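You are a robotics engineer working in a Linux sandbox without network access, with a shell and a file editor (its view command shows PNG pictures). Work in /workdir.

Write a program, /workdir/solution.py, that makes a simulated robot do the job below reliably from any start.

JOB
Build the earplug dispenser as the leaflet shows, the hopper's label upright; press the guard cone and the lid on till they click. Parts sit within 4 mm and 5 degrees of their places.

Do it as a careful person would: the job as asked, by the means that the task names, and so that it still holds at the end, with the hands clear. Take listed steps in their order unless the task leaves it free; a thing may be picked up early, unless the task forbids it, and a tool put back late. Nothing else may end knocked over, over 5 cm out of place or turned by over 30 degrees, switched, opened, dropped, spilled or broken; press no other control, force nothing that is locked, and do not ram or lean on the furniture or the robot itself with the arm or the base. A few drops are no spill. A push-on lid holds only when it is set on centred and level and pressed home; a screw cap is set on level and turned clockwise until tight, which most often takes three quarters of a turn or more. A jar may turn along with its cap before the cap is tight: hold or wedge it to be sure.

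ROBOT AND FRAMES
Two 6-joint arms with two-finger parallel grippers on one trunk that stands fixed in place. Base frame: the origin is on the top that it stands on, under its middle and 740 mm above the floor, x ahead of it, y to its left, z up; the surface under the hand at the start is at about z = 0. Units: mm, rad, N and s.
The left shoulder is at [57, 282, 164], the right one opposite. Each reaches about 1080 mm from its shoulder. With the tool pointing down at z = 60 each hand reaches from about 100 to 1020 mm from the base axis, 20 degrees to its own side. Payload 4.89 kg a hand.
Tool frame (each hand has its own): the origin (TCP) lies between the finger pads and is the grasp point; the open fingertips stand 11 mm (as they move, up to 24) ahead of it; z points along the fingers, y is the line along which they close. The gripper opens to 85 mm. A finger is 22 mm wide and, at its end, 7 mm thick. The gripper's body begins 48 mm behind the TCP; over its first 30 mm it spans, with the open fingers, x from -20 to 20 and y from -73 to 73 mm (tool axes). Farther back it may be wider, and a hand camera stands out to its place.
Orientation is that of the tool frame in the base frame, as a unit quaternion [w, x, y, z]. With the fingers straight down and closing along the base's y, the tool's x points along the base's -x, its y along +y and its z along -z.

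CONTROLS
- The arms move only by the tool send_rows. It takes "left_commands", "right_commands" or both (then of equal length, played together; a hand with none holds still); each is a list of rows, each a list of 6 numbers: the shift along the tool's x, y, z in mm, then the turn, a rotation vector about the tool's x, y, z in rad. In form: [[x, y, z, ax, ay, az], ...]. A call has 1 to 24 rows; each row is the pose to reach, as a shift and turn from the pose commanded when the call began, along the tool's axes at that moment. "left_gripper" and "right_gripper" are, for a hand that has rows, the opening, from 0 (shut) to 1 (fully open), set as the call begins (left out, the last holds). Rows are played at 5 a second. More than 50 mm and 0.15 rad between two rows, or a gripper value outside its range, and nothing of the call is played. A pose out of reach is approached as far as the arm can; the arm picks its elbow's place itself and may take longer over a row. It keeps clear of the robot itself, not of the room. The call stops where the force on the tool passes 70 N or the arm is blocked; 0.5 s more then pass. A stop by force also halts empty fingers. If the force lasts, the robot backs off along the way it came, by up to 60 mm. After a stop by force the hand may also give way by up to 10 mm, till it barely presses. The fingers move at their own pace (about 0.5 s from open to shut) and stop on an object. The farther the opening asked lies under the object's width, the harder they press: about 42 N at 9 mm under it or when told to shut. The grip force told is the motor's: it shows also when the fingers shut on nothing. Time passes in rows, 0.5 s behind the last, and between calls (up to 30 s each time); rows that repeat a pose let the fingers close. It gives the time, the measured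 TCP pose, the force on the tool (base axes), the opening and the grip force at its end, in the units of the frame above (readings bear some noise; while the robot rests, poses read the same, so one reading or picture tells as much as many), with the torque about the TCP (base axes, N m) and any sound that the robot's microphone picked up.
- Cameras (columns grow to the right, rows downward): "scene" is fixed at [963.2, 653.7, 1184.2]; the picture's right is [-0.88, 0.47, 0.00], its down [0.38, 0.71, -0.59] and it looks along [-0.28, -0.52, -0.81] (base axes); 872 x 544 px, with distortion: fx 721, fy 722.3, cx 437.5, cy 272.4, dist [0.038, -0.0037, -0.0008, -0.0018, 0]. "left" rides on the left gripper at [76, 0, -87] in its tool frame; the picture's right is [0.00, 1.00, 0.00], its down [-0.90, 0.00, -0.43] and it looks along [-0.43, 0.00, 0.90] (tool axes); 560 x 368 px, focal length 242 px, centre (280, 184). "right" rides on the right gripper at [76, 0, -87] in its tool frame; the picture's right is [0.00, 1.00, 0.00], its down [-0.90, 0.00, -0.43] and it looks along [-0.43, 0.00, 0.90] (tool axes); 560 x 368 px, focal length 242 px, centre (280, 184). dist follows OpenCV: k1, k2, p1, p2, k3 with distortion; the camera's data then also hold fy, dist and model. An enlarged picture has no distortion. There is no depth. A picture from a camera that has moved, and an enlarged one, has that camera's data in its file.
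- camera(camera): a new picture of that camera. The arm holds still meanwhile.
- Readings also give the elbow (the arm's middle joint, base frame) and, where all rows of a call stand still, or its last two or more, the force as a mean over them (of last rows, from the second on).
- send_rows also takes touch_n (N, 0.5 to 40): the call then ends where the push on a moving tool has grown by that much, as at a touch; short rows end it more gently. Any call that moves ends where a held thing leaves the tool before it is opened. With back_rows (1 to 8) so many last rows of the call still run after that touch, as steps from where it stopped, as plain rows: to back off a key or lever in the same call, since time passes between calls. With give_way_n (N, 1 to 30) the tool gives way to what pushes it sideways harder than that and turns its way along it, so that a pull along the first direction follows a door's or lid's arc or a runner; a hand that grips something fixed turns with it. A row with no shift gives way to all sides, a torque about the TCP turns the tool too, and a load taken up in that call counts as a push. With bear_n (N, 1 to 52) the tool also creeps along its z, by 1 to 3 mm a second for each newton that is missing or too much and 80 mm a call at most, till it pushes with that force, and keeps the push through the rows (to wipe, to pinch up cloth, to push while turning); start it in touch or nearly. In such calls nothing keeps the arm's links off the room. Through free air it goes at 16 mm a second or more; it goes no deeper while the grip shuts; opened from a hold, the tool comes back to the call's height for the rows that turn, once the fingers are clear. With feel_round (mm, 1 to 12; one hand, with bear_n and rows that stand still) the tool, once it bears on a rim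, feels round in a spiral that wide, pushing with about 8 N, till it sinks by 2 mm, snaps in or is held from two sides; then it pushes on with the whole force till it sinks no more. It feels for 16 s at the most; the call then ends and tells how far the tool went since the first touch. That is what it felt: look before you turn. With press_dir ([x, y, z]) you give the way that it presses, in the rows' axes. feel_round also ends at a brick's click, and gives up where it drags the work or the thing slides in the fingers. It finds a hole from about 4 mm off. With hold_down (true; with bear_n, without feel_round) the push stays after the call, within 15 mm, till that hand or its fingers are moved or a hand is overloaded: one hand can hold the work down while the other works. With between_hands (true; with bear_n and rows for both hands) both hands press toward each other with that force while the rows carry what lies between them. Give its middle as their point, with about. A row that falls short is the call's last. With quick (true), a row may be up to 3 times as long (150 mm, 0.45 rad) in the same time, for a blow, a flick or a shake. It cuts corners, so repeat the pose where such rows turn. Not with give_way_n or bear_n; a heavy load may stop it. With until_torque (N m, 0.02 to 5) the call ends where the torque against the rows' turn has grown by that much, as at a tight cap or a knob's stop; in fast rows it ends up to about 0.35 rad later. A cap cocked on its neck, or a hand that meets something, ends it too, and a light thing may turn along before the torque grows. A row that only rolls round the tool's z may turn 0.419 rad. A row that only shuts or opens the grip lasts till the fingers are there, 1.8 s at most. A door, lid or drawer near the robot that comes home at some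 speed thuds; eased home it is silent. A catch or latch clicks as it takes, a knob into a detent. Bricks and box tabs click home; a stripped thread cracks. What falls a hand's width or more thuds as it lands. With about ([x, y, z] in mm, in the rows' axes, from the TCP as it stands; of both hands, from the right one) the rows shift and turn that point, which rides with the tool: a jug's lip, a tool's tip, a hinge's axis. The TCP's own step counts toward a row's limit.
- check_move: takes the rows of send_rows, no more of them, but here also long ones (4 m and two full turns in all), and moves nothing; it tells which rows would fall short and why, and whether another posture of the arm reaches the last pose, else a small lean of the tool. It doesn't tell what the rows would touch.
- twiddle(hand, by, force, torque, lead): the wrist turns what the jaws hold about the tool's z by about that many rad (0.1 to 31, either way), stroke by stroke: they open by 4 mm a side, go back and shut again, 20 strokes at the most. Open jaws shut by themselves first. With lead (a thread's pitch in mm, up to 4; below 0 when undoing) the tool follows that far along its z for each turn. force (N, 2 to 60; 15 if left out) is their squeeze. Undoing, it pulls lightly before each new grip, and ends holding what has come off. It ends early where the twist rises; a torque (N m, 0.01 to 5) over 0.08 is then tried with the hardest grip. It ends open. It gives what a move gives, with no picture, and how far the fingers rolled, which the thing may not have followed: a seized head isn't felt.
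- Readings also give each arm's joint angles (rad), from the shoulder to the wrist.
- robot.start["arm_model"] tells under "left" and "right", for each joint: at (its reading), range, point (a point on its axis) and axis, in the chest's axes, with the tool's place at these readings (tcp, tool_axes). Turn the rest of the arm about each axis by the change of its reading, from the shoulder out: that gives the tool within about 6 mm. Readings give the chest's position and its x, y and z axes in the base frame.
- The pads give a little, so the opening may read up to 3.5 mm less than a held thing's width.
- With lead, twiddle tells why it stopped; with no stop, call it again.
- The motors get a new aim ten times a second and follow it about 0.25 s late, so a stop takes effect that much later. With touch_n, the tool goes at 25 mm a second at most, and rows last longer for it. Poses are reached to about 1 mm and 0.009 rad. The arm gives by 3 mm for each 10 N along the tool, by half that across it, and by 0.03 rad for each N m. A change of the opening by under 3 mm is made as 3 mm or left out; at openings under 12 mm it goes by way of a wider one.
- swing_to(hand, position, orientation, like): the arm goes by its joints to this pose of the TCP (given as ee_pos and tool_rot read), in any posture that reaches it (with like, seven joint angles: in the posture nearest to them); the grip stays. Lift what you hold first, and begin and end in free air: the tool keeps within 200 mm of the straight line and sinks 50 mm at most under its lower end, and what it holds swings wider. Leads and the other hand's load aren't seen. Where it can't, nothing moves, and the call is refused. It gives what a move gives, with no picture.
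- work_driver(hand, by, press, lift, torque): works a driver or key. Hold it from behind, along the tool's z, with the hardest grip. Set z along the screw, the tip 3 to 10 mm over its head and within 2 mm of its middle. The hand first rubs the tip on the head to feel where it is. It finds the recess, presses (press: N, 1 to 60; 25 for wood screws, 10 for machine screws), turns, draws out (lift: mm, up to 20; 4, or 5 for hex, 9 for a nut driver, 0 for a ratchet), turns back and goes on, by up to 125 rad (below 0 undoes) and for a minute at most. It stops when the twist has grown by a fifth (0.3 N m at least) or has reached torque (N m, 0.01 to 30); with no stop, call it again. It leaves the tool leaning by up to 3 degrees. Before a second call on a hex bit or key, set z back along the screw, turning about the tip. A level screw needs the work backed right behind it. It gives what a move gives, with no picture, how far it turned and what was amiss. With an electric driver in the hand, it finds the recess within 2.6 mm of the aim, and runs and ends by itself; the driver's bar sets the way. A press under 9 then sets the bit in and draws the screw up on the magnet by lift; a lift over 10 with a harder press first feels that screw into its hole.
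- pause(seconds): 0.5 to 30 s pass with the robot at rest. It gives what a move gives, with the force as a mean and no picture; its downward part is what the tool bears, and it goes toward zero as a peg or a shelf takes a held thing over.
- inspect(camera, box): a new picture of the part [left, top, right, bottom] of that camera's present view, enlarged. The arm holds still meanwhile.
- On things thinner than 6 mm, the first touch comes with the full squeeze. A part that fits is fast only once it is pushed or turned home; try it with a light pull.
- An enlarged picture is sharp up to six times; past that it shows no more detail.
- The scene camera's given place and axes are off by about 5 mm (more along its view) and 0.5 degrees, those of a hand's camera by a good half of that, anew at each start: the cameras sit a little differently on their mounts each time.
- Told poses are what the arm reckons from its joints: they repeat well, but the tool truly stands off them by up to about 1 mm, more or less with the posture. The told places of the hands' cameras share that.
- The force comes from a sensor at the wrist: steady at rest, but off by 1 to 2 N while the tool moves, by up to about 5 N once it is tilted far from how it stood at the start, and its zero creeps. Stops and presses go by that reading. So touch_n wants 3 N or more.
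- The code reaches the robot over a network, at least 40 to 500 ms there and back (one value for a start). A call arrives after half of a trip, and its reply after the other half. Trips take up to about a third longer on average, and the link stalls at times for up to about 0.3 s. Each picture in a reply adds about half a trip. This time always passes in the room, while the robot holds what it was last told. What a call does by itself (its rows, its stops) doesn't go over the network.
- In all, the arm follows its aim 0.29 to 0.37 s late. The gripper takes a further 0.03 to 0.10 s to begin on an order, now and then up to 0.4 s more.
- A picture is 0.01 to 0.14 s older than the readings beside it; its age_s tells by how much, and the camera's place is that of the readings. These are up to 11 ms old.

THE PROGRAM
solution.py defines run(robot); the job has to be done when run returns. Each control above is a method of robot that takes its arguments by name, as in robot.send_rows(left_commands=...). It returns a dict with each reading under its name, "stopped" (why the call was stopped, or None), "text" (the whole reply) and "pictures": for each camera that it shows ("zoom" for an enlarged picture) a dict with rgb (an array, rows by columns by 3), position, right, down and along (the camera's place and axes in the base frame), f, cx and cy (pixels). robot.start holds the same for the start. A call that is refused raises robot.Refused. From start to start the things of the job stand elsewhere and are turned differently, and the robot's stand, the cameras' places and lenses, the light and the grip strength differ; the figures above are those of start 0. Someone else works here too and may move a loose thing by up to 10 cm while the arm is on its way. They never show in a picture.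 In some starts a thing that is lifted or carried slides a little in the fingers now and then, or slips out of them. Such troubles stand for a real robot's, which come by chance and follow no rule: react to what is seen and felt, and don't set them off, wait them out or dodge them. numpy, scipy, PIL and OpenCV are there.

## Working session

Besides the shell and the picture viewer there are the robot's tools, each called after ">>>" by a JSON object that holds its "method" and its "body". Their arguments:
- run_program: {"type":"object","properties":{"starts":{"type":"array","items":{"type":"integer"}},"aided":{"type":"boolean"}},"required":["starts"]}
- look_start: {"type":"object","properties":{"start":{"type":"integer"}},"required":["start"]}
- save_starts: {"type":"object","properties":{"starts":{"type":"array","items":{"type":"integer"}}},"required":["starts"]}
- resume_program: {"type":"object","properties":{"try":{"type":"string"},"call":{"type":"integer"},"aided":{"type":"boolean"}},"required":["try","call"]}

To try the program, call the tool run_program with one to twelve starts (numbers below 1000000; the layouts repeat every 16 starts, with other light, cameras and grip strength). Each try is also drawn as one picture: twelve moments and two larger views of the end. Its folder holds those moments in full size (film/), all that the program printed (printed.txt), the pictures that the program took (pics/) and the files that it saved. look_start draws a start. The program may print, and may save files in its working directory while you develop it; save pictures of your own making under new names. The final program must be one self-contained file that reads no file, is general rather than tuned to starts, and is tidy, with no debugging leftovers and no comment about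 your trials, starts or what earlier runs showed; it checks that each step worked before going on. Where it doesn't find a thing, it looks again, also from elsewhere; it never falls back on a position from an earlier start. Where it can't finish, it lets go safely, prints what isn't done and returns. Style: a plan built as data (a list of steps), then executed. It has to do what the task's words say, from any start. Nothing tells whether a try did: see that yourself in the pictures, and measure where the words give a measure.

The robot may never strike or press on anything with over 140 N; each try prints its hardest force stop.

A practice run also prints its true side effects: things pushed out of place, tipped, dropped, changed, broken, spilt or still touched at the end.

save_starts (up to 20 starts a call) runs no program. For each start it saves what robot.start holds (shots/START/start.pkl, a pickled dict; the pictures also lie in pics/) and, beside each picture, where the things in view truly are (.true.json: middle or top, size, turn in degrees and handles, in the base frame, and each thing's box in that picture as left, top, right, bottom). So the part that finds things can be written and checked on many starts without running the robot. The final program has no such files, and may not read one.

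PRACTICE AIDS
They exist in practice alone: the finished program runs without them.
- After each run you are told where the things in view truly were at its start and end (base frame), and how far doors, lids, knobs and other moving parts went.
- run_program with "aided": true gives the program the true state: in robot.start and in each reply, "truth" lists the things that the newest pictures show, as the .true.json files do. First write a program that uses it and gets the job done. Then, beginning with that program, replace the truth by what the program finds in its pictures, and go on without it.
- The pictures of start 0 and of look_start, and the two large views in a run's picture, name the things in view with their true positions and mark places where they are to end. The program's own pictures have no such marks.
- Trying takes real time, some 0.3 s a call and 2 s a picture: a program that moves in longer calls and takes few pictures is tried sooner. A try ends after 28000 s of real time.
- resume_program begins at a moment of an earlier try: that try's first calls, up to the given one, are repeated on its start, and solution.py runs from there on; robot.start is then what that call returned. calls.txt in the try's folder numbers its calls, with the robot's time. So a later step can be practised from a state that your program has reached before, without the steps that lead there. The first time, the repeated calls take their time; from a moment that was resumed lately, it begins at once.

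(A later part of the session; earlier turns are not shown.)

```bash
cd /workdir && sed -n 1,620p solution.py
```

```text
"""Builds the earplug dispenser of the leaflet with two arms and their hand cameras.

Every part is a body of revolution, so it is found by fitting its circles to the edges in a
picture. The part in the fingers and the place it goes to are measured by the same camera,
and the last millimetres are done by touch. Lengths are in mm, angles in rad, poses are 4x4.
"""
from dataclasses import dataclass

import cv2
import numpy as np
from numpy.linalg import inv, norm
from scipy.ndimage import gaussian_filter1d
from scipy.optimize import linear_sum_assignment
from scipy.spatial.transform import Rotation


# ------------------------------------------------------------------------------------ poses

def pose(shift=(0, 0, 0), turn=(0, 0, 0)):
    """The pose with this position and this rotation vector."""
    result = np.eye(4)
    result[:3, :3] = Rotation.from_rotvec(turn).as_matrix()
    result[:3, 3] = shift
    return result


def upright(position, yaw=0.0):
    return pose(position, (0, 0, yaw))


def raised(frame, height):
    return pose((0, 0, height)) @ frame


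def apply(frame, points):
    return np.asarray(points, float) @ frame[:3, :3].T + frame[:3, 3]


def rotvec(frame):
    return Rotation.from_matrix(frame[:3, :3]).as_rotvec()


def yaw_of(frame):
    return np.arctan2(frame[1, 0] - frame[0, 1], frame[0, 0] + frame[1, 1])


def tilt_of(frame):
    return np.arccos(np.clip(frame[2, 2], -1, 1))


def footing(frame):
    """The upright pose on the table under a pose."""
    return upright((*frame[:2, 3], 0), yaw_of(frame))


def apart(a, b):
    """The horizontal distance between two poses."""
    return norm(a[:2, 3] - b[:2, 3])


def spaced(radius, count, first=0.0):
    angles = first + 2 * np.pi * np.arange(count) / count
    return [(radius * np.cos(a), radius * np.sin(a)) for a in angles]


def grid(reach, step):
    """Horizontal shifts that cover a square of this half width."""
    line = np.arange(-np.floor(reach / step), np.floor(reach / step) + 1) * step
    return np.array([(x, y, 0.0) for x in line for y in line])


def in_workplace(points):
    """Which points are on the part of the table where the things of the job can be."""
    return (340 < points[..., 0]) & (points[..., 0] < 720) & (abs(points[..., 1]) < 540)


FINGERS_DOWN = pose(turn=(0, np.pi, 0))


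def tool_at(position, yaw=0.0):
    """The tool pointing down; at yaw 0 its camera is on the robot's side."""
    return upright(position, yaw) @ FINGERS_DOWN


def tool_yaw(tool):
    return yaw_of(tool @ FINGERS_DOWN)


# ----------------------------------------------------------------------------------- shapes

@dataclass
class Body:
    """A body of revolution: corners (radius, height, whether it shows as an edge) in order."""
    outline: list
    at: tuple = (0.0, 0.0)
    opaque: bool = True
    shiny: bool = False     # its sides mirror what is round them, so they count for less

    def sections(self):
        return [(*a[:2], *b[:2]) for a, b in zip(self.outline, self.outline[1:])]

    def edges(self, eye, spacing):
        """Points, with their directions, on the rims and on the sides as seen from the eye."""
        points, directions = [np.empty((0, 3))], [np.empty((0, 3))]
        for radius, height, shows in self.outline:
            if shows:
                count = max(12, int(2 * np.pi * radius / spacing))
                around = np.array(spaced(1.0, count))
                points.append(np.c_[radius * around + self.at, np.full(count, height)])
                directions.append(np.c_[-around[:, 1], around[:, 0], np.zeros(count)])
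        toward = eye[:2] - self.at
        for r0, z0, r1, z1 in self.sections():
            if r0 == r1 and z1 - z0 > 8 and norm(toward) > 1.2 * r0:
                heights = np.arange(z0 + 1.5, z1 - 1, spacing + 6 * self.shiny)
                for side in (-1, 1):
                    angle = np.arctan2(toward[1], toward[0]) + side * np.arccos(r0 / norm(toward))
                    line = self.at + r0 * np.array([np.cos(angle), np.sin(angle)])
                    points.append(np.c_[np.tile(line, (len(heights), 1)), heights])
                    directions.append(np.tile([0.0, 0.0, 1.0], (len(heights), 1)))
        return np.vstack(points), np.vstack(directions)

    def hides(self, eye, points):
        """Which of the points this body hides from the eye."""
        hidden = np.zeros(len(points), bool)
        if not self.opaque:
            return hidden
        ray = eye - points
        length = norm(ray, axis=1)
        dx, dy, dz = (ray / length[:, None]).T
        x, y, z = (points - (*self.at, 0)).T
        with np.errstate(all="ignore"):
            for r0, z0, r1, z1 in self.sections():
                if z0 == z1:
                    way = (z0 - z) / dz
                    radius = np.hypot(x + way * dx, y + way * dy)
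                    hidden |= (way > 0.4) & (way < length) & ((radius - r0) * (radius - r1) < 0)
                    continue
                slope = (r1 - r0) / (z1 - z0)
                radius, growth = r0 + slope * (z - z0), slope * dz
                a = dx * dx + dy * dy - growth * growth
                b = x * dx + y * dy - radius * growth
                root = np.sqrt(b * b - a * (x * x + y * y - radius * radius))
                for way in ((root - b) / a, (-root - b) / a):
                    height = z + way * dz
                    hidden |= (way > 0.4) & (way < length) & ((height - z0) * (height - z1) < 0)
        return hidden


@dataclass
class Block:
    """A box along the axes."""
    low: tuple
    high: tuple

    def hides(self, eye, points):
        with np.errstate(all="ignore"):
            ways = (np.array([self.low, self.high])[:, None] - points) / (eye - points)
        enter, leave = ways.min(axis=0).max(axis=1), ways.max(axis=0).min(axis=1)
        return (enter < leave) & (leave > 0) & (enter < 1)

    def points(self):
        lines = [np.linspace(a, b, int((b - a) / 8) + 2) for a, b in zip(self.low, self.high)]
        return np.stack(np.meshgrid(*lines), axis=-1).reshape(-1, 3)


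@dataclass(eq=False)
class Shape:
    """A part, with its origin on its axis at its lowest point."""
    name: str
    bodies: list
    fold: int = 0           # looks the same after a turn of 1/fold; 0 for any turn

    def __post_init__(self):
        corners = [(np.hypot(*b.at) + r, z) for b in self.bodies for r, z, _ in b.outline]
        self.radius, self.height = np.max(corners, axis=0)
        self.middle = np.array([0, 0, self.height / 2])
        self.overturned = pose((0, 0, self.height), (np.pi, 0, 0))

    def core(self):
        """What does not change as the part turns."""
        return Shape(self.name, [b for b in self.bodies if not any(b.at)])


SOCKETS = spaced(56, 3, np.pi / 2)

FOOT = Shape("foot", [
    Body([(70, 0, 0), (70, 11.8, 1), (68, 14.2, 1), (26, 14.2, 0), (26, 17.3, 1),
          (23.6, 17.3, 1), (22.3, 16.3, 1), (22.3, 14.2, 0), (0, 14.2, 0)]),
    *[Body([(10.5, 14.2, 1), (10.5, 36, 1), (8.15, 36, 1), (6.15, 34, 1), (6.15, 14.2, 0)], at)
      for at in SOCKETS]], 3)
DISH = Shape("catch dish", [
    Body([(0, 0, 0), (21.5, 0, 0), (21.5, 4, 0), (29, 13, 1), (29, 24, 1), (26.9, 24, 1),
          (20, 4, 1), (0, 4, 0)])])
LEG = Shape("leg", [
    Body([(0, 0, 0), (4.5, 0, 0), (5.95, 1.7, 1), (5.95, 88, 0), (4.46, 90, 1), (0, 90, 0)],
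         shiny=True)])
RACK = Shape("rack", [Body([(11, 0, 1), (11, 20, 1), (8.3, 20, 1), (8.3, 0, 0)])])
RACKED_LEG = Shape("leg", RACK.bodies + LEG.bodies)
HOUSING = Shape("wheel housing", [
    Body([(0, 13, 0), (46, 13, 1), (46, 43.8, 1), (44, 43.8, 1), (42.6, 42.2, 0), (42.6, 29.8, 1),
          (39, 29.8, 1), (39, 16.3, 1), (4, 16.3, 0), (4, 53, 0), (2.5, 55, 1), (0, 55, 0)]),
    *[Body([(0, 0, 0), (11, 0, 1), (11, 19.5, 1), (9.9, 21.8, 1), (0, 21.8, 0)], at)
      for at in SOCKETS]], 3)
WHEEL = Shape("metering wheel", [
    Body([(0, 0, 0), (38, 0, 0), (38, 13, 1), (11, 13, 1), (11, 28, 1), (4.4, 28, 1),
          (4.4, 0, 0)]),
    *[Body([(7.9, 13, 1)], at) for at in spaced(26, 6)]], 6)
CONE = Shape("guard cone", [
    Body([(0, 0, 0), (27, 0, 0), (27, 2, 1), (9, 12, 1), (9, 25, 1), (7, 28, 1), (0, 28, 0)])])
HOPPER = Shape("hopper", [
    Body([(42, 0, 1), (42, 95, 1), (39.5, 95, 1), (39.5, 0, 1)], opaque=False),
    Body([(42.3, 65, 1), (42.3, 80, 1)])])
LID = Shape("lid", [
    Body([(0, 0, 0), (39, 0, 0), (39, 7, 0), (44, 7, 1), (44, 11, 1), (13, 13, 1), (13, 30, 1),
          (11, 33, 1), (0, 33, 0)])])

CAMERA = Block((20, -20, -120), (100, 20, -70))


def fingertip(opening):
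    """How far the fingertips stand ahead of the TCP; they swing on links of 57 mm."""
    return np.sqrt(57.0 ** 2 - (opening / 2 - 5.5) ** 2) - 32.5


def gripper_blocks(opening):
    """The gripper, a little enlarged, in the tool's frame."""
    inner, tip = opening / 2 + 0.6, fingertip(opening)
    blocks = [Block((-21, -74, -80), (21, 74, -47))]
    for depth, gap, thickness, front, back in ((11.7, 0, 8, tip + 0.8, tip - 39),
                                               (8, 3, 16, tip - 10, tip - 39),
                                               (15, 3, 36, tip - 34, -48)):
        blocks.append(Block((-depth, inner + gap, back), (depth, inner + thickness, front)))
        blocks.append(Block((-depth, -inner - thickness, back), (depth, -inner - gap, front)))
    return blocks


# ----------------------------------------------------------------------------------- vision

@dataclass
class Outline:
    points: np.ndarray      # in the base frame
    pixels: np.ndarray
    normals: np.ndarray     # in the picture
    whole: int              # how many points there would be with nothing in the way


class View:
    """A picture without distortion, with the pose of its camera and the edges that it shows."""

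    def __init__(self, picture, camera, tool, opening):
        self.rgb = np.asarray(picture["rgb"], np.float32)
        self.focal = picture["f"]
        self.centre = np.array([picture["cx"], picture["cy"]]) - 0.5
        self.camera, self.tool = camera, tool
        self.size = np.array(self.rgb.shape[1::-1])
        self.gripper = (gripper_blocks(opening), tool)
        self.smooth = cv2.GaussianBlur(self.rgb, (0, 0), 1.0)
        gx, gy = (cv2.Sobel(self.smooth, -1, *order) / 8 for order in ((1, 0), (0, 1)))
        doubled = np.dstack([(gx * gx - gy * gy).sum(axis=2), 2 * (gx * gy).sum(axis=2)])
        power = norm(doubled, axis=2)
        self.grain = max(0.25, float(np.sqrt(np.percentile(power, 40))))
        angle = np.arctan2(doubled[..., 1], doubled[..., 0]) / 2
        across = np.dstack([np.cos(angle), np.sin(angle)])
        pixels = np.dstack(np.meshgrid(*map(np.arange, self.size))).astype(np.float32)
        crest = power >= np.maximum(*(cv2.remap(power, pixels + way, None, cv2.INTER_LINEAR)
                                      for way in (across, -across)))
        # The edges' crests, as doubled angles with a length that levels off at about 1.
        crests = doubled * (crest / (power + (3 * self.grain) ** 2))[..., None]
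        self.edge_field = 2.3 * cv2.GaussianBlur(crests, (0, 0), 0.9)

    def project(self, points):
        local = (points - self.camera[:3, 3]) @ self.camera[:3, :3]
        return local[..., :2] / np.maximum(local[..., 2:], 1e-3) * self.focal + self.centre

    def inside(self, pixels, margin=3):
        return ((pixels > margin) & (pixels < self.size - 1 - margin)).all(axis=-1)

    def pixel_size(self, point):
        return max(20.0, (point - self.camera[:3, 3]) @ self.camera[:3, 2]) / self.focal

    def outline(self, shape, place, others=(), gap=5.0):
        """The edges that a shape would show here, with other (shape, pose) pairs in the way."""
        eye = self.camera[:3, 3]
        spacing = gap * self.pixel_size(apply(place, shape.middle))
        edges = [body.edges(apply(inv(place), eye), spacing) for body in shape.bodies]
        points = apply(place, np.vstack([e[0] for e in edges]))
        directions = np.vstack([e[1] for e in edges]) @ place[:3, :3].T
        solids = [(shape.bodies, place), *((s.bodies, p) for s, p in others), self.gripper]
        counts = []
        for bodies, frame in solids:
            back = inv(frame)
            for body in bodies:
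                free = ~body.hides(apply(back, eye), apply(back, points))
                points, directions = points[free], directions[free]
            counts.append(len(points))
        pixels = self.project(points)
        along = self.project(points + 0.1 * directions) - pixels
        along /= norm(along, axis=1)[:, None] + 1e-12
        return Outline(points, pixels, along[:, ::-1] * (1, -1), counts[0])

    def agreement(self, outline, shifts):
        """For each shift of an outline, how well the picture's edges run along it (0 to 1)."""
        if len(outline.points) < 8:
            return np.zeros(len(shifts))
        pixels = self.project(outline.points + shifts[:, None]).clip(-9, 9999).astype(np.float32)
        seen = cv2.remap(self.edge_field, pixels, None, cv2.INTER_LINEAR)
        nx, ny = outline.normals.T
        fewest = max(0.6 * len(outline.points), 0.4 * outline.whole)
        return ((seen * np.c_[nx * nx - ny * ny, 2 * nx * ny]).sum(axis=(1, 2))
                / np.maximum(self.inside(pixels).sum(axis=1), fewest))

    def nearest_edges(self, pixels, normals, reach):
        """How far along each normal the picture's edge lies, and how clear it is (0 to 1)."""
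        steps = np.arange(-reach - 3, reach + 3.1, 0.5)
        across = pixels[:, None] + steps[:, None] * normals[:, None]
        along = normals[:, None, ::-1] * (1, -1)
        profile = np.mean([cv2.remap(self.rgb, (across + k * along).astype(np.float32), None,
                                     cv2.INTER_LINEAR, borderMode=cv2.BORDER_REPLICATE)
                           for k in range(-2, 3)], axis=0)
        slope = 2 * norm(gaussian_filter1d(profile, 1.8, axis=1, order=1), axis=2)
        before, here, after = slope[:, :-2], slope[:, 1:-1], slope[:, 2:]
        bend = np.minimum(before - 2 * here + after, -1e-6)
        offsets = steps[1:-1] + 0.25 * (before - after) / bend
        peaks = (here > before) & (here >= after) & (abs(offsets) < reach)
        clarity = np.where(peaks, here ** 2 / (here ** 2 + (3 * self.grain) ** 2), 0)
        best = (clarity * np.exp(-2 * np.where(peaks, offsets / reach, 0) ** 2)).argmax(axis=1)
        rows = np.arange(len(pixels))
        return np.where(peaks, offsets, 0)[rows, best], clarity[rows, best]

    def pulls(self, shape, place, others, reach):
        """Edge points, the way (per mm) that moves each along its normal, offsets and weights."""
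        outline = self.outline(shape, place, others)
        shown = self.inside(outline.pixels)
        points, pixels = outline.points[shown], outline.pixels[shown]
        normals = outline.normals[shown]
        if not len(points):
            return points, points, np.empty(0), np.empty(0)
        offsets, clarity = self.nearest_edges(pixels, normals, reach)
        depth = (points - self.camera[:3, 3]) @ self.camera[:3, 2]
        ways = np.c_[normals * self.focal, -((pixels - self.centre) * normals).sum(axis=1)]
        weights = clarity ** 2 / (1 + (offsets / (0.3 * reach)) ** 2)
        return points, ways / depth[:, None] @ self.camera[:3, :3].T, offsets, weights

    def blot(self, shape, place, others=()):
        """Let a known shape's edges count for no other."""
        width = 1 + int(round(0.8 / self.pixel_size(place[:3, 3])))
        for x, y in self.outline(shape, place, others, gap=1.5).pixels.clip(-99, 9999).round():
            cv2.circle(self.edge_field, (int(x), int(y)), width, 0, -1)

    def score(self, shape, place, others=()):
        return float(self.agreement(self.outline(shape, place, others), np.zeros((1, 3)))[0])


def leverage(points, ways, frame):
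    """How the offsets change with a small shift and turn of the frame that carries the points."""
    local, ways = apply(inv(frame), points), ways @ frame[:3, :3]
    return np.c_[ways, np.cross(local, ways)]


def twist(frame):
    return np.r_[frame[:3, 3], rotvec(frame)]


REACHES = (5, 4, 3, 3, 2, 2, 2)
EDGE_NOISE = 1.5            # pixels, with an allowance for neighbours that err alike
STANDING = (20, 20, 0.25, 0.002, 0.002, 0.2)
LEANING = (20, 20, 3.0, 0.06, 0.06, 0.2)
IN_HAND = (1.0, 1.0, 3.0, 0.02, 0.08, 0.1)


def fit(shape, place, view, freedom, others=(), expected=None, pivot=None):
    """Refine a pose on the edges; freedom is how far it may plausibly be from the expected."""
    pivot = pose(shape.middle) if pivot is None else pivot
    frame = place @ pivot
    home = frame if expected is None else expected @ pivot
    stiffness = np.diag(1 / np.square(freedom))
    for reach in REACHES:
        points, ways, offsets, weights = view.pulls(shape, frame @ inv(pivot), others, reach)
        lever = leverage(points, ways, frame)
        weighted = lever.T * weights / EDGE_NOISE ** 2
        step = np.linalg.solve(weighted @ lever + stiffness,
                               weighted @ offsets + stiffness @ twist(inv(frame) @ home))
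        frame = frame @ pose(step[:3], step[3:])
    return frame @ inv(pivot)


def best_shifts(shape, place, view, shifts, others=(), count=1):
    """The shifted poses that agree best with the picture and lie apart, with their scores."""
    scores = view.agreement(view.outline(shape, place, others, gap=7.0), shifts)
    spread = 3 * view.pixel_size(apply(place, shape.middle))
    found = []
    for _ in range(count):
        best = scores.argmax()
        found.append((scores[best], pose(shifts[best]) @ place))
        scores = np.where(norm(shifts - shifts[best], axis=1) > spread, scores, -1)
    return found


def best_of(found):
    return max(found, key=lambda pair: pair[0])


def best_turn(shape, place, view, others=()):
    """The pose, turned about its axis, that agrees best with the picture."""
    if not shape.fold:
        return place
    period = 2 * np.pi / shape.fold
    turns = [place @ upright((0, 0, 0), yaw) for yaw in np.arange(-period / 2, period / 2, 0.03)]
    return max(turns, key=lambda turned: view.score(shape, turned, others))


def track(shape, expected, view, freedom, others=(), reach=5.0, rises=(0,)):
    """The score and pose of a shape that is within reach of where it is expected."""
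    shifts = grid(reach, max(reach / 25, view.pixel_size(apply(expected, shape.middle))))
    fits = [fit(shape, expected, view, freedom, others)]
    count = 2 if len(rises) == 1 else 1
    for level in (raised(expected, rise) for rise in rises):
        for _, start in best_shifts(shape, level, view, shifts, others, count):
            fits.append(fit(shape, start, view, freedom, others, level))
    score, place = best_of((view.score(shape, place, others), place) for place in fits)
    turned = best_turn(shape, place, view, others)
    if view.score(shape, turned, others) > score:
        place = fit(shape, turned, view, freedom, others)
    return view.score(shape, place, others), place


def track_held(shape, hold, view):
    """The score and pose of a part in the fingers, where it may have slid or swung."""
    tool = view.tool
    slides = np.array([(x, 0, z) for x in np.arange(-7, 7.1, 0.35) for z in np.arange(-6, 26, 0.7)])
    shifts = apply(tool_at((0, 0, 0), tool_yaw(tool)), slides)
    peaks = [best_shifts(shape, tool @ pose(turn=(0, swing, 0)) @ hold, view, shifts)[0]
             for swing in np.arange(-0.3, 0.31, 0.025)]
    peaks.sort(key=lambda peak: -peak[0])
    fits = [fit(shape, start, view, IN_HAND, expected=tool @ hold, pivot=inv(hold))
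            for start in (tool @ hold, *(place for _, place in peaks[:3]))]
    return best_of((view.score(shape, place) + 0.03 * (place is fits[0]), place) for place in fits)


def best_lean(shape, place, view, others=()):
    """The leaning pose near this one that agrees best with the picture."""
    middle, steepest = apply(place, shape.middle), min(0.62, 20 / shape.height)
    step, ray = max(1.0, 1.2 * view.pixel_size(middle)), middle - view.camera[:3, 3]
    peaks = []
    for turn in grid(steepest, steepest / 5.1):
        if norm(turn) <= steepest:
            across = grid(3 + norm(turn) * shape.height / 2, step)
            shifts = np.vstack([across + share * ray for share in (-0.03, 0, 0.03)])
            leaning = place @ pose(shape.middle, turn) @ pose(-shape.middle)
            peaks += best_shifts(shape, leaning, view, shifts, others)
    return best_of(peaks)[1]


def candidates(shape, view, starts, reach, others=(), count=4, leaning=False):
    """The likeliest poses within a horizontal reach of some others, with their scores."""
    core, tile, peaks = shape.core(), 20.0, []
    for place in (pose(shift) @ start for start in starts for shift in grid(reach, 2 * tile)):
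        middle = apply(place, shape.middle)
        if view.inside(view.project(middle), -20):
            step = max(0.8, 1.1 * view.pixel_size(middle))
            peaks += best_shifts(core, place, view, grid(tile + step / 2, step), others)
    found, tried = [], []
    for _, place in sorted(peaks, key=lambda peak: -peak[0]):
        middle = apply(place, shape.middle)
        pixel, spread = view.project(middle), (8 if leaning else 20) / view.pixel_size(middle)
        if len(found) < count and all(norm(pixel - other) > spread for other in tried):
            tried.append(pixel)
            place = best_lean(core, place, view, others) if leaning else place
            found.append(track(shape, best_turn(shape, place, view, others), view,
                               LEANING if leaning else STANDING, others))
    return sorted(found, key=lambda peak: -peak[0])


# Middles and half sizes, along and across a lying leg, of patches on it and round it.
ON_LEG = [(x, 0, 15, 5.5) for x in (-29, 0, 29)]
OFF_LEG = [(0, -12, 45, 3), (0, 12, 45, 3), (-55, 0, 6, 5.5), (55, 0, 6, 5.5)]


def lying_leg(view, centre, reach, others):
    """The score and pose of the bar that looks most like a leg on its side.

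    What the leg mirrors confuses its edges, so it is told by its contrast with the ground.
    """
    def square(values):
        return values.reshape(int(np.sqrt(len(values))), -1, *values.shape[1:])

    points, eye = grid(reach + 62, 2.0) + (*centre[:2], 15), view.camera[:3, 3]
    pixels = view.project(points).astype(np.float32)
    plan = cv2.remap(view.rgb, square(pixels), None, cv2.INTER_LINEAR,
                     borderMode=cv2.BORDER_REPLICATE)
    ground = cv2.medianBlur(plan.astype(np.uint8), 19)
    contrast = np.square(norm(plan - ground, axis=2) / (norm(ground, axis=2) + 14))
    free = view.inside(pixels)
    for bodies, frame in (view.gripper, *((shape.bodies, place) for shape, place in others)):
        for body in bodies:
            free &= ~body.hides(apply(inv(frame), eye), apply(inv(frame), points))
    marks = contrast / (contrast + 0.06) * cv2.erode(square(free).astype(float), np.ones((5, 5)))
    marks = cv2.morphologyEx(marks, cv2.MORPH_CLOSE, np.ones((3, 3))).astype(np.float32)
    allowed, found = in_workplace(points), []
    for yaw in np.arange(0, np.pi, 0.06):
        along, across, _ = map(square, apply(upright((0, 0, 0), -yaw), grid(62, 2.0)).T)
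        patches = [(abs(along - x) < length) & (abs(across - y) < width)
                   for x, y, length, width in ON_LEG + OFF_LEG]
        means = [cv2.filter2D(marks, -1, patch / patch.sum()).ravel() for patch in patches]
        scores = allowed * (np.min(means[:3], axis=0) - np.max(means[3:], axis=0))
        middle = upright((*points[scores.argmax(), :2], LEG.radius), yaw)
        found.append((scores.max(), middle @ pose(turn=(0, np.pi / 2, 0)) @ pose(-LEG.middle)))
    return best_of(found)


def calibrate(mount, views, foot):
    """The camera's true mount on the tool and the foot's pose, from several views of the foot.

    The unknowns are the foot's pose, the mount's, and a small error in each of the arm's places.
    """
    freedom = np.r_[20, 20, 0.5, 0.002, 0.002, 0.2, [3.0] * 3, [0.006] * 3, [0.3] * 3 * len(views)]
    stiffness = np.diag(1 / freedom ** 2)
    found = np.zeros(len(freedom))
    feet = [seen for _, seen in views]
    for reach in (2, *REACHES[1:]):
        matrix, vector = stiffness.copy(), -stiffness @ found
        for k, (view, _) in enumerate(views):
            slot = slice(12 + 3 * k, 15 + 3 * k)
            before = view.camera
            view.camera = pose(found[slot]) @ view.tool @ mount @ pose(found[6:9], found[9:12])
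            place = foot @ pose(found[:3], found[3:6])
            seen = view.camera @ inv(before) @ feet[k] if feet[k] is not None else place
            points, ways, offsets, weights = view.pulls(FOOT, seen, (), reach)
            offsets = offsets + ((points - apply(place @ inv(seen), points)) * ways).sum(axis=1)
            lever = np.zeros((len(points), len(found)))
            lever[:, :6] = leverage(points, ways, place)
            lever[:, 6:12] = -leverage(points, ways, view.camera)
            lever[:, slot] = -ways
            matrix += lever.T * weights @ lever / EDGE_NOISE ** 2
            vector += lever.T * weights @ offsets / EDGE_NOISE ** 2
        found += np.linalg.solve(matrix, vector)
        feet = [None] * len(views)
    return mount @ pose(found[6:9], found[9:12]), foot @ pose(found[:3], found[3:6])


# ------------------------------------------------------------------------------------- arms

FULL_OPENING = 85.0


def camera_pose(picture):
    result = pose(picture["position"])
    axes = np.column_stack([picture["right"], picture["down"], picture["along"]])
    result[:3, :3] = Rotation.from_matrix(axes).as_matrix()
    return result


class Arm:
    """One arm with its gripper and camera."""

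    def __init__(self, robot, side):
        self.robot, self.side = robot, side
        self.sign = 1 if side == "left" else -1
        self.reading = robot.start
        self.lens = robot.start["pictures"][side]
        self.mount = inv(self.tool) @ camera_pose(self.lens)
        self.heard = ""

    @property
    def tool(self):
        w, x, y, z = self.reading[self.side + "_tool_rot"]
        turn = Rotation.from_quat([x, y, z, w]).as_rotvec()
        return pose(self.reading[self.side + "_ee_pos"], turn)

    @property
    def position(self):
        return self.tool[:3, 3]

    @property
    def opening(self):
        return self.reading[self.side + "_opening"]

    def call(self, control, **arguments):
        """Use one of the robot's controls, and keep what its reply tells of sounds."""
        reply = getattr(self.robot, control)(**arguments)
        self.heard += reply["text"]
        return reply

    def send(self, rows, opening=None, **options):
        """Play rows; returns why they were stopped, or None."""
        options[self.side + "_commands"] = np.round(rows, 5).tolist()
        if opening is not None:
            options[self.side + "_gripper"] = float(np.clip(opening / FULL_OPENING, 0, 1))
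        self.reading = self.call("send_rows", **options)
        return self.reading["stopped"]

    def move(self, target, step=35.0, opening=None, rest=2, **options):
        """Go straight to a pose, by at most step a row; returns why it was stopped, or None."""
        while True:
            way = twist(inv(self.tool) @ target)
            count = max(1, int(np.ceil(max(norm(way[:3]) / step, norm(way[3:]) / 0.12))))
            shares = np.arange(1, count + 1) / count
            if step > 10 and count > 1:
                shares = np.r_[0.4 / count, shares[:-1], 1 - 0.4 / count, 1]
            shares = np.r_[shares, np.ones(rest)]
            stopped = self.send(np.outer(shares[:24], way), opening, **options)
            if stopped or shares[:24][-1] == 1:
                return stopped

    def grip(self, opening):
        return self.send(np.zeros((3, 6)), opening)

    def rest(self):
        self.reading = self.call("pause", seconds=0.5)

    def look(self, points=None):
        """A picture, enlarged to hold just these points if there are any."""
        if points is None:
            picture = self.call("camera", camera=self.side)["pictures"][self.side]
        else:
            local = apply(inv(self.tool @ self.mount), points)
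            pixels = local[:, :2] / np.maximum(local[:, 2:], 20) * self.lens["f"]
            pixels += (self.lens["cx"], self.lens["cy"])
            size = np.array(self.lens["rgb"].shape[1::-1])
            share = np.clip(np.max(np.ptp(pixels, axis=0) / size), 0.2, 1.0)
```

```bash
cd /workdir && ls runs/035_start118/pics/*.png | wc -l && python3 - <<'E'
from PIL import Image, ImageDraw
import glob,os
fs=sorted(glob.glob('runs/035_start118/pics/*.png'))
fs=[f for f in fs if 105<=int(os.path.basename(f)[:3])<=260]
sel=fs[:12]+fs[-4:]
W,H=420,276
im=Image.new('RGB',(W*4,H*4))
for i,f in enumerate(sel):
    t=Image.open(f).convert('RGB').resize((W,H)); ImageDraw.Draw(t).text((4,4),os.path.basename(f),fill='yellow')
    im.paste(t,(W*(i%4),H*(i//4)))
im.save('view/s118_legs.png')
E
```

```text
75
```

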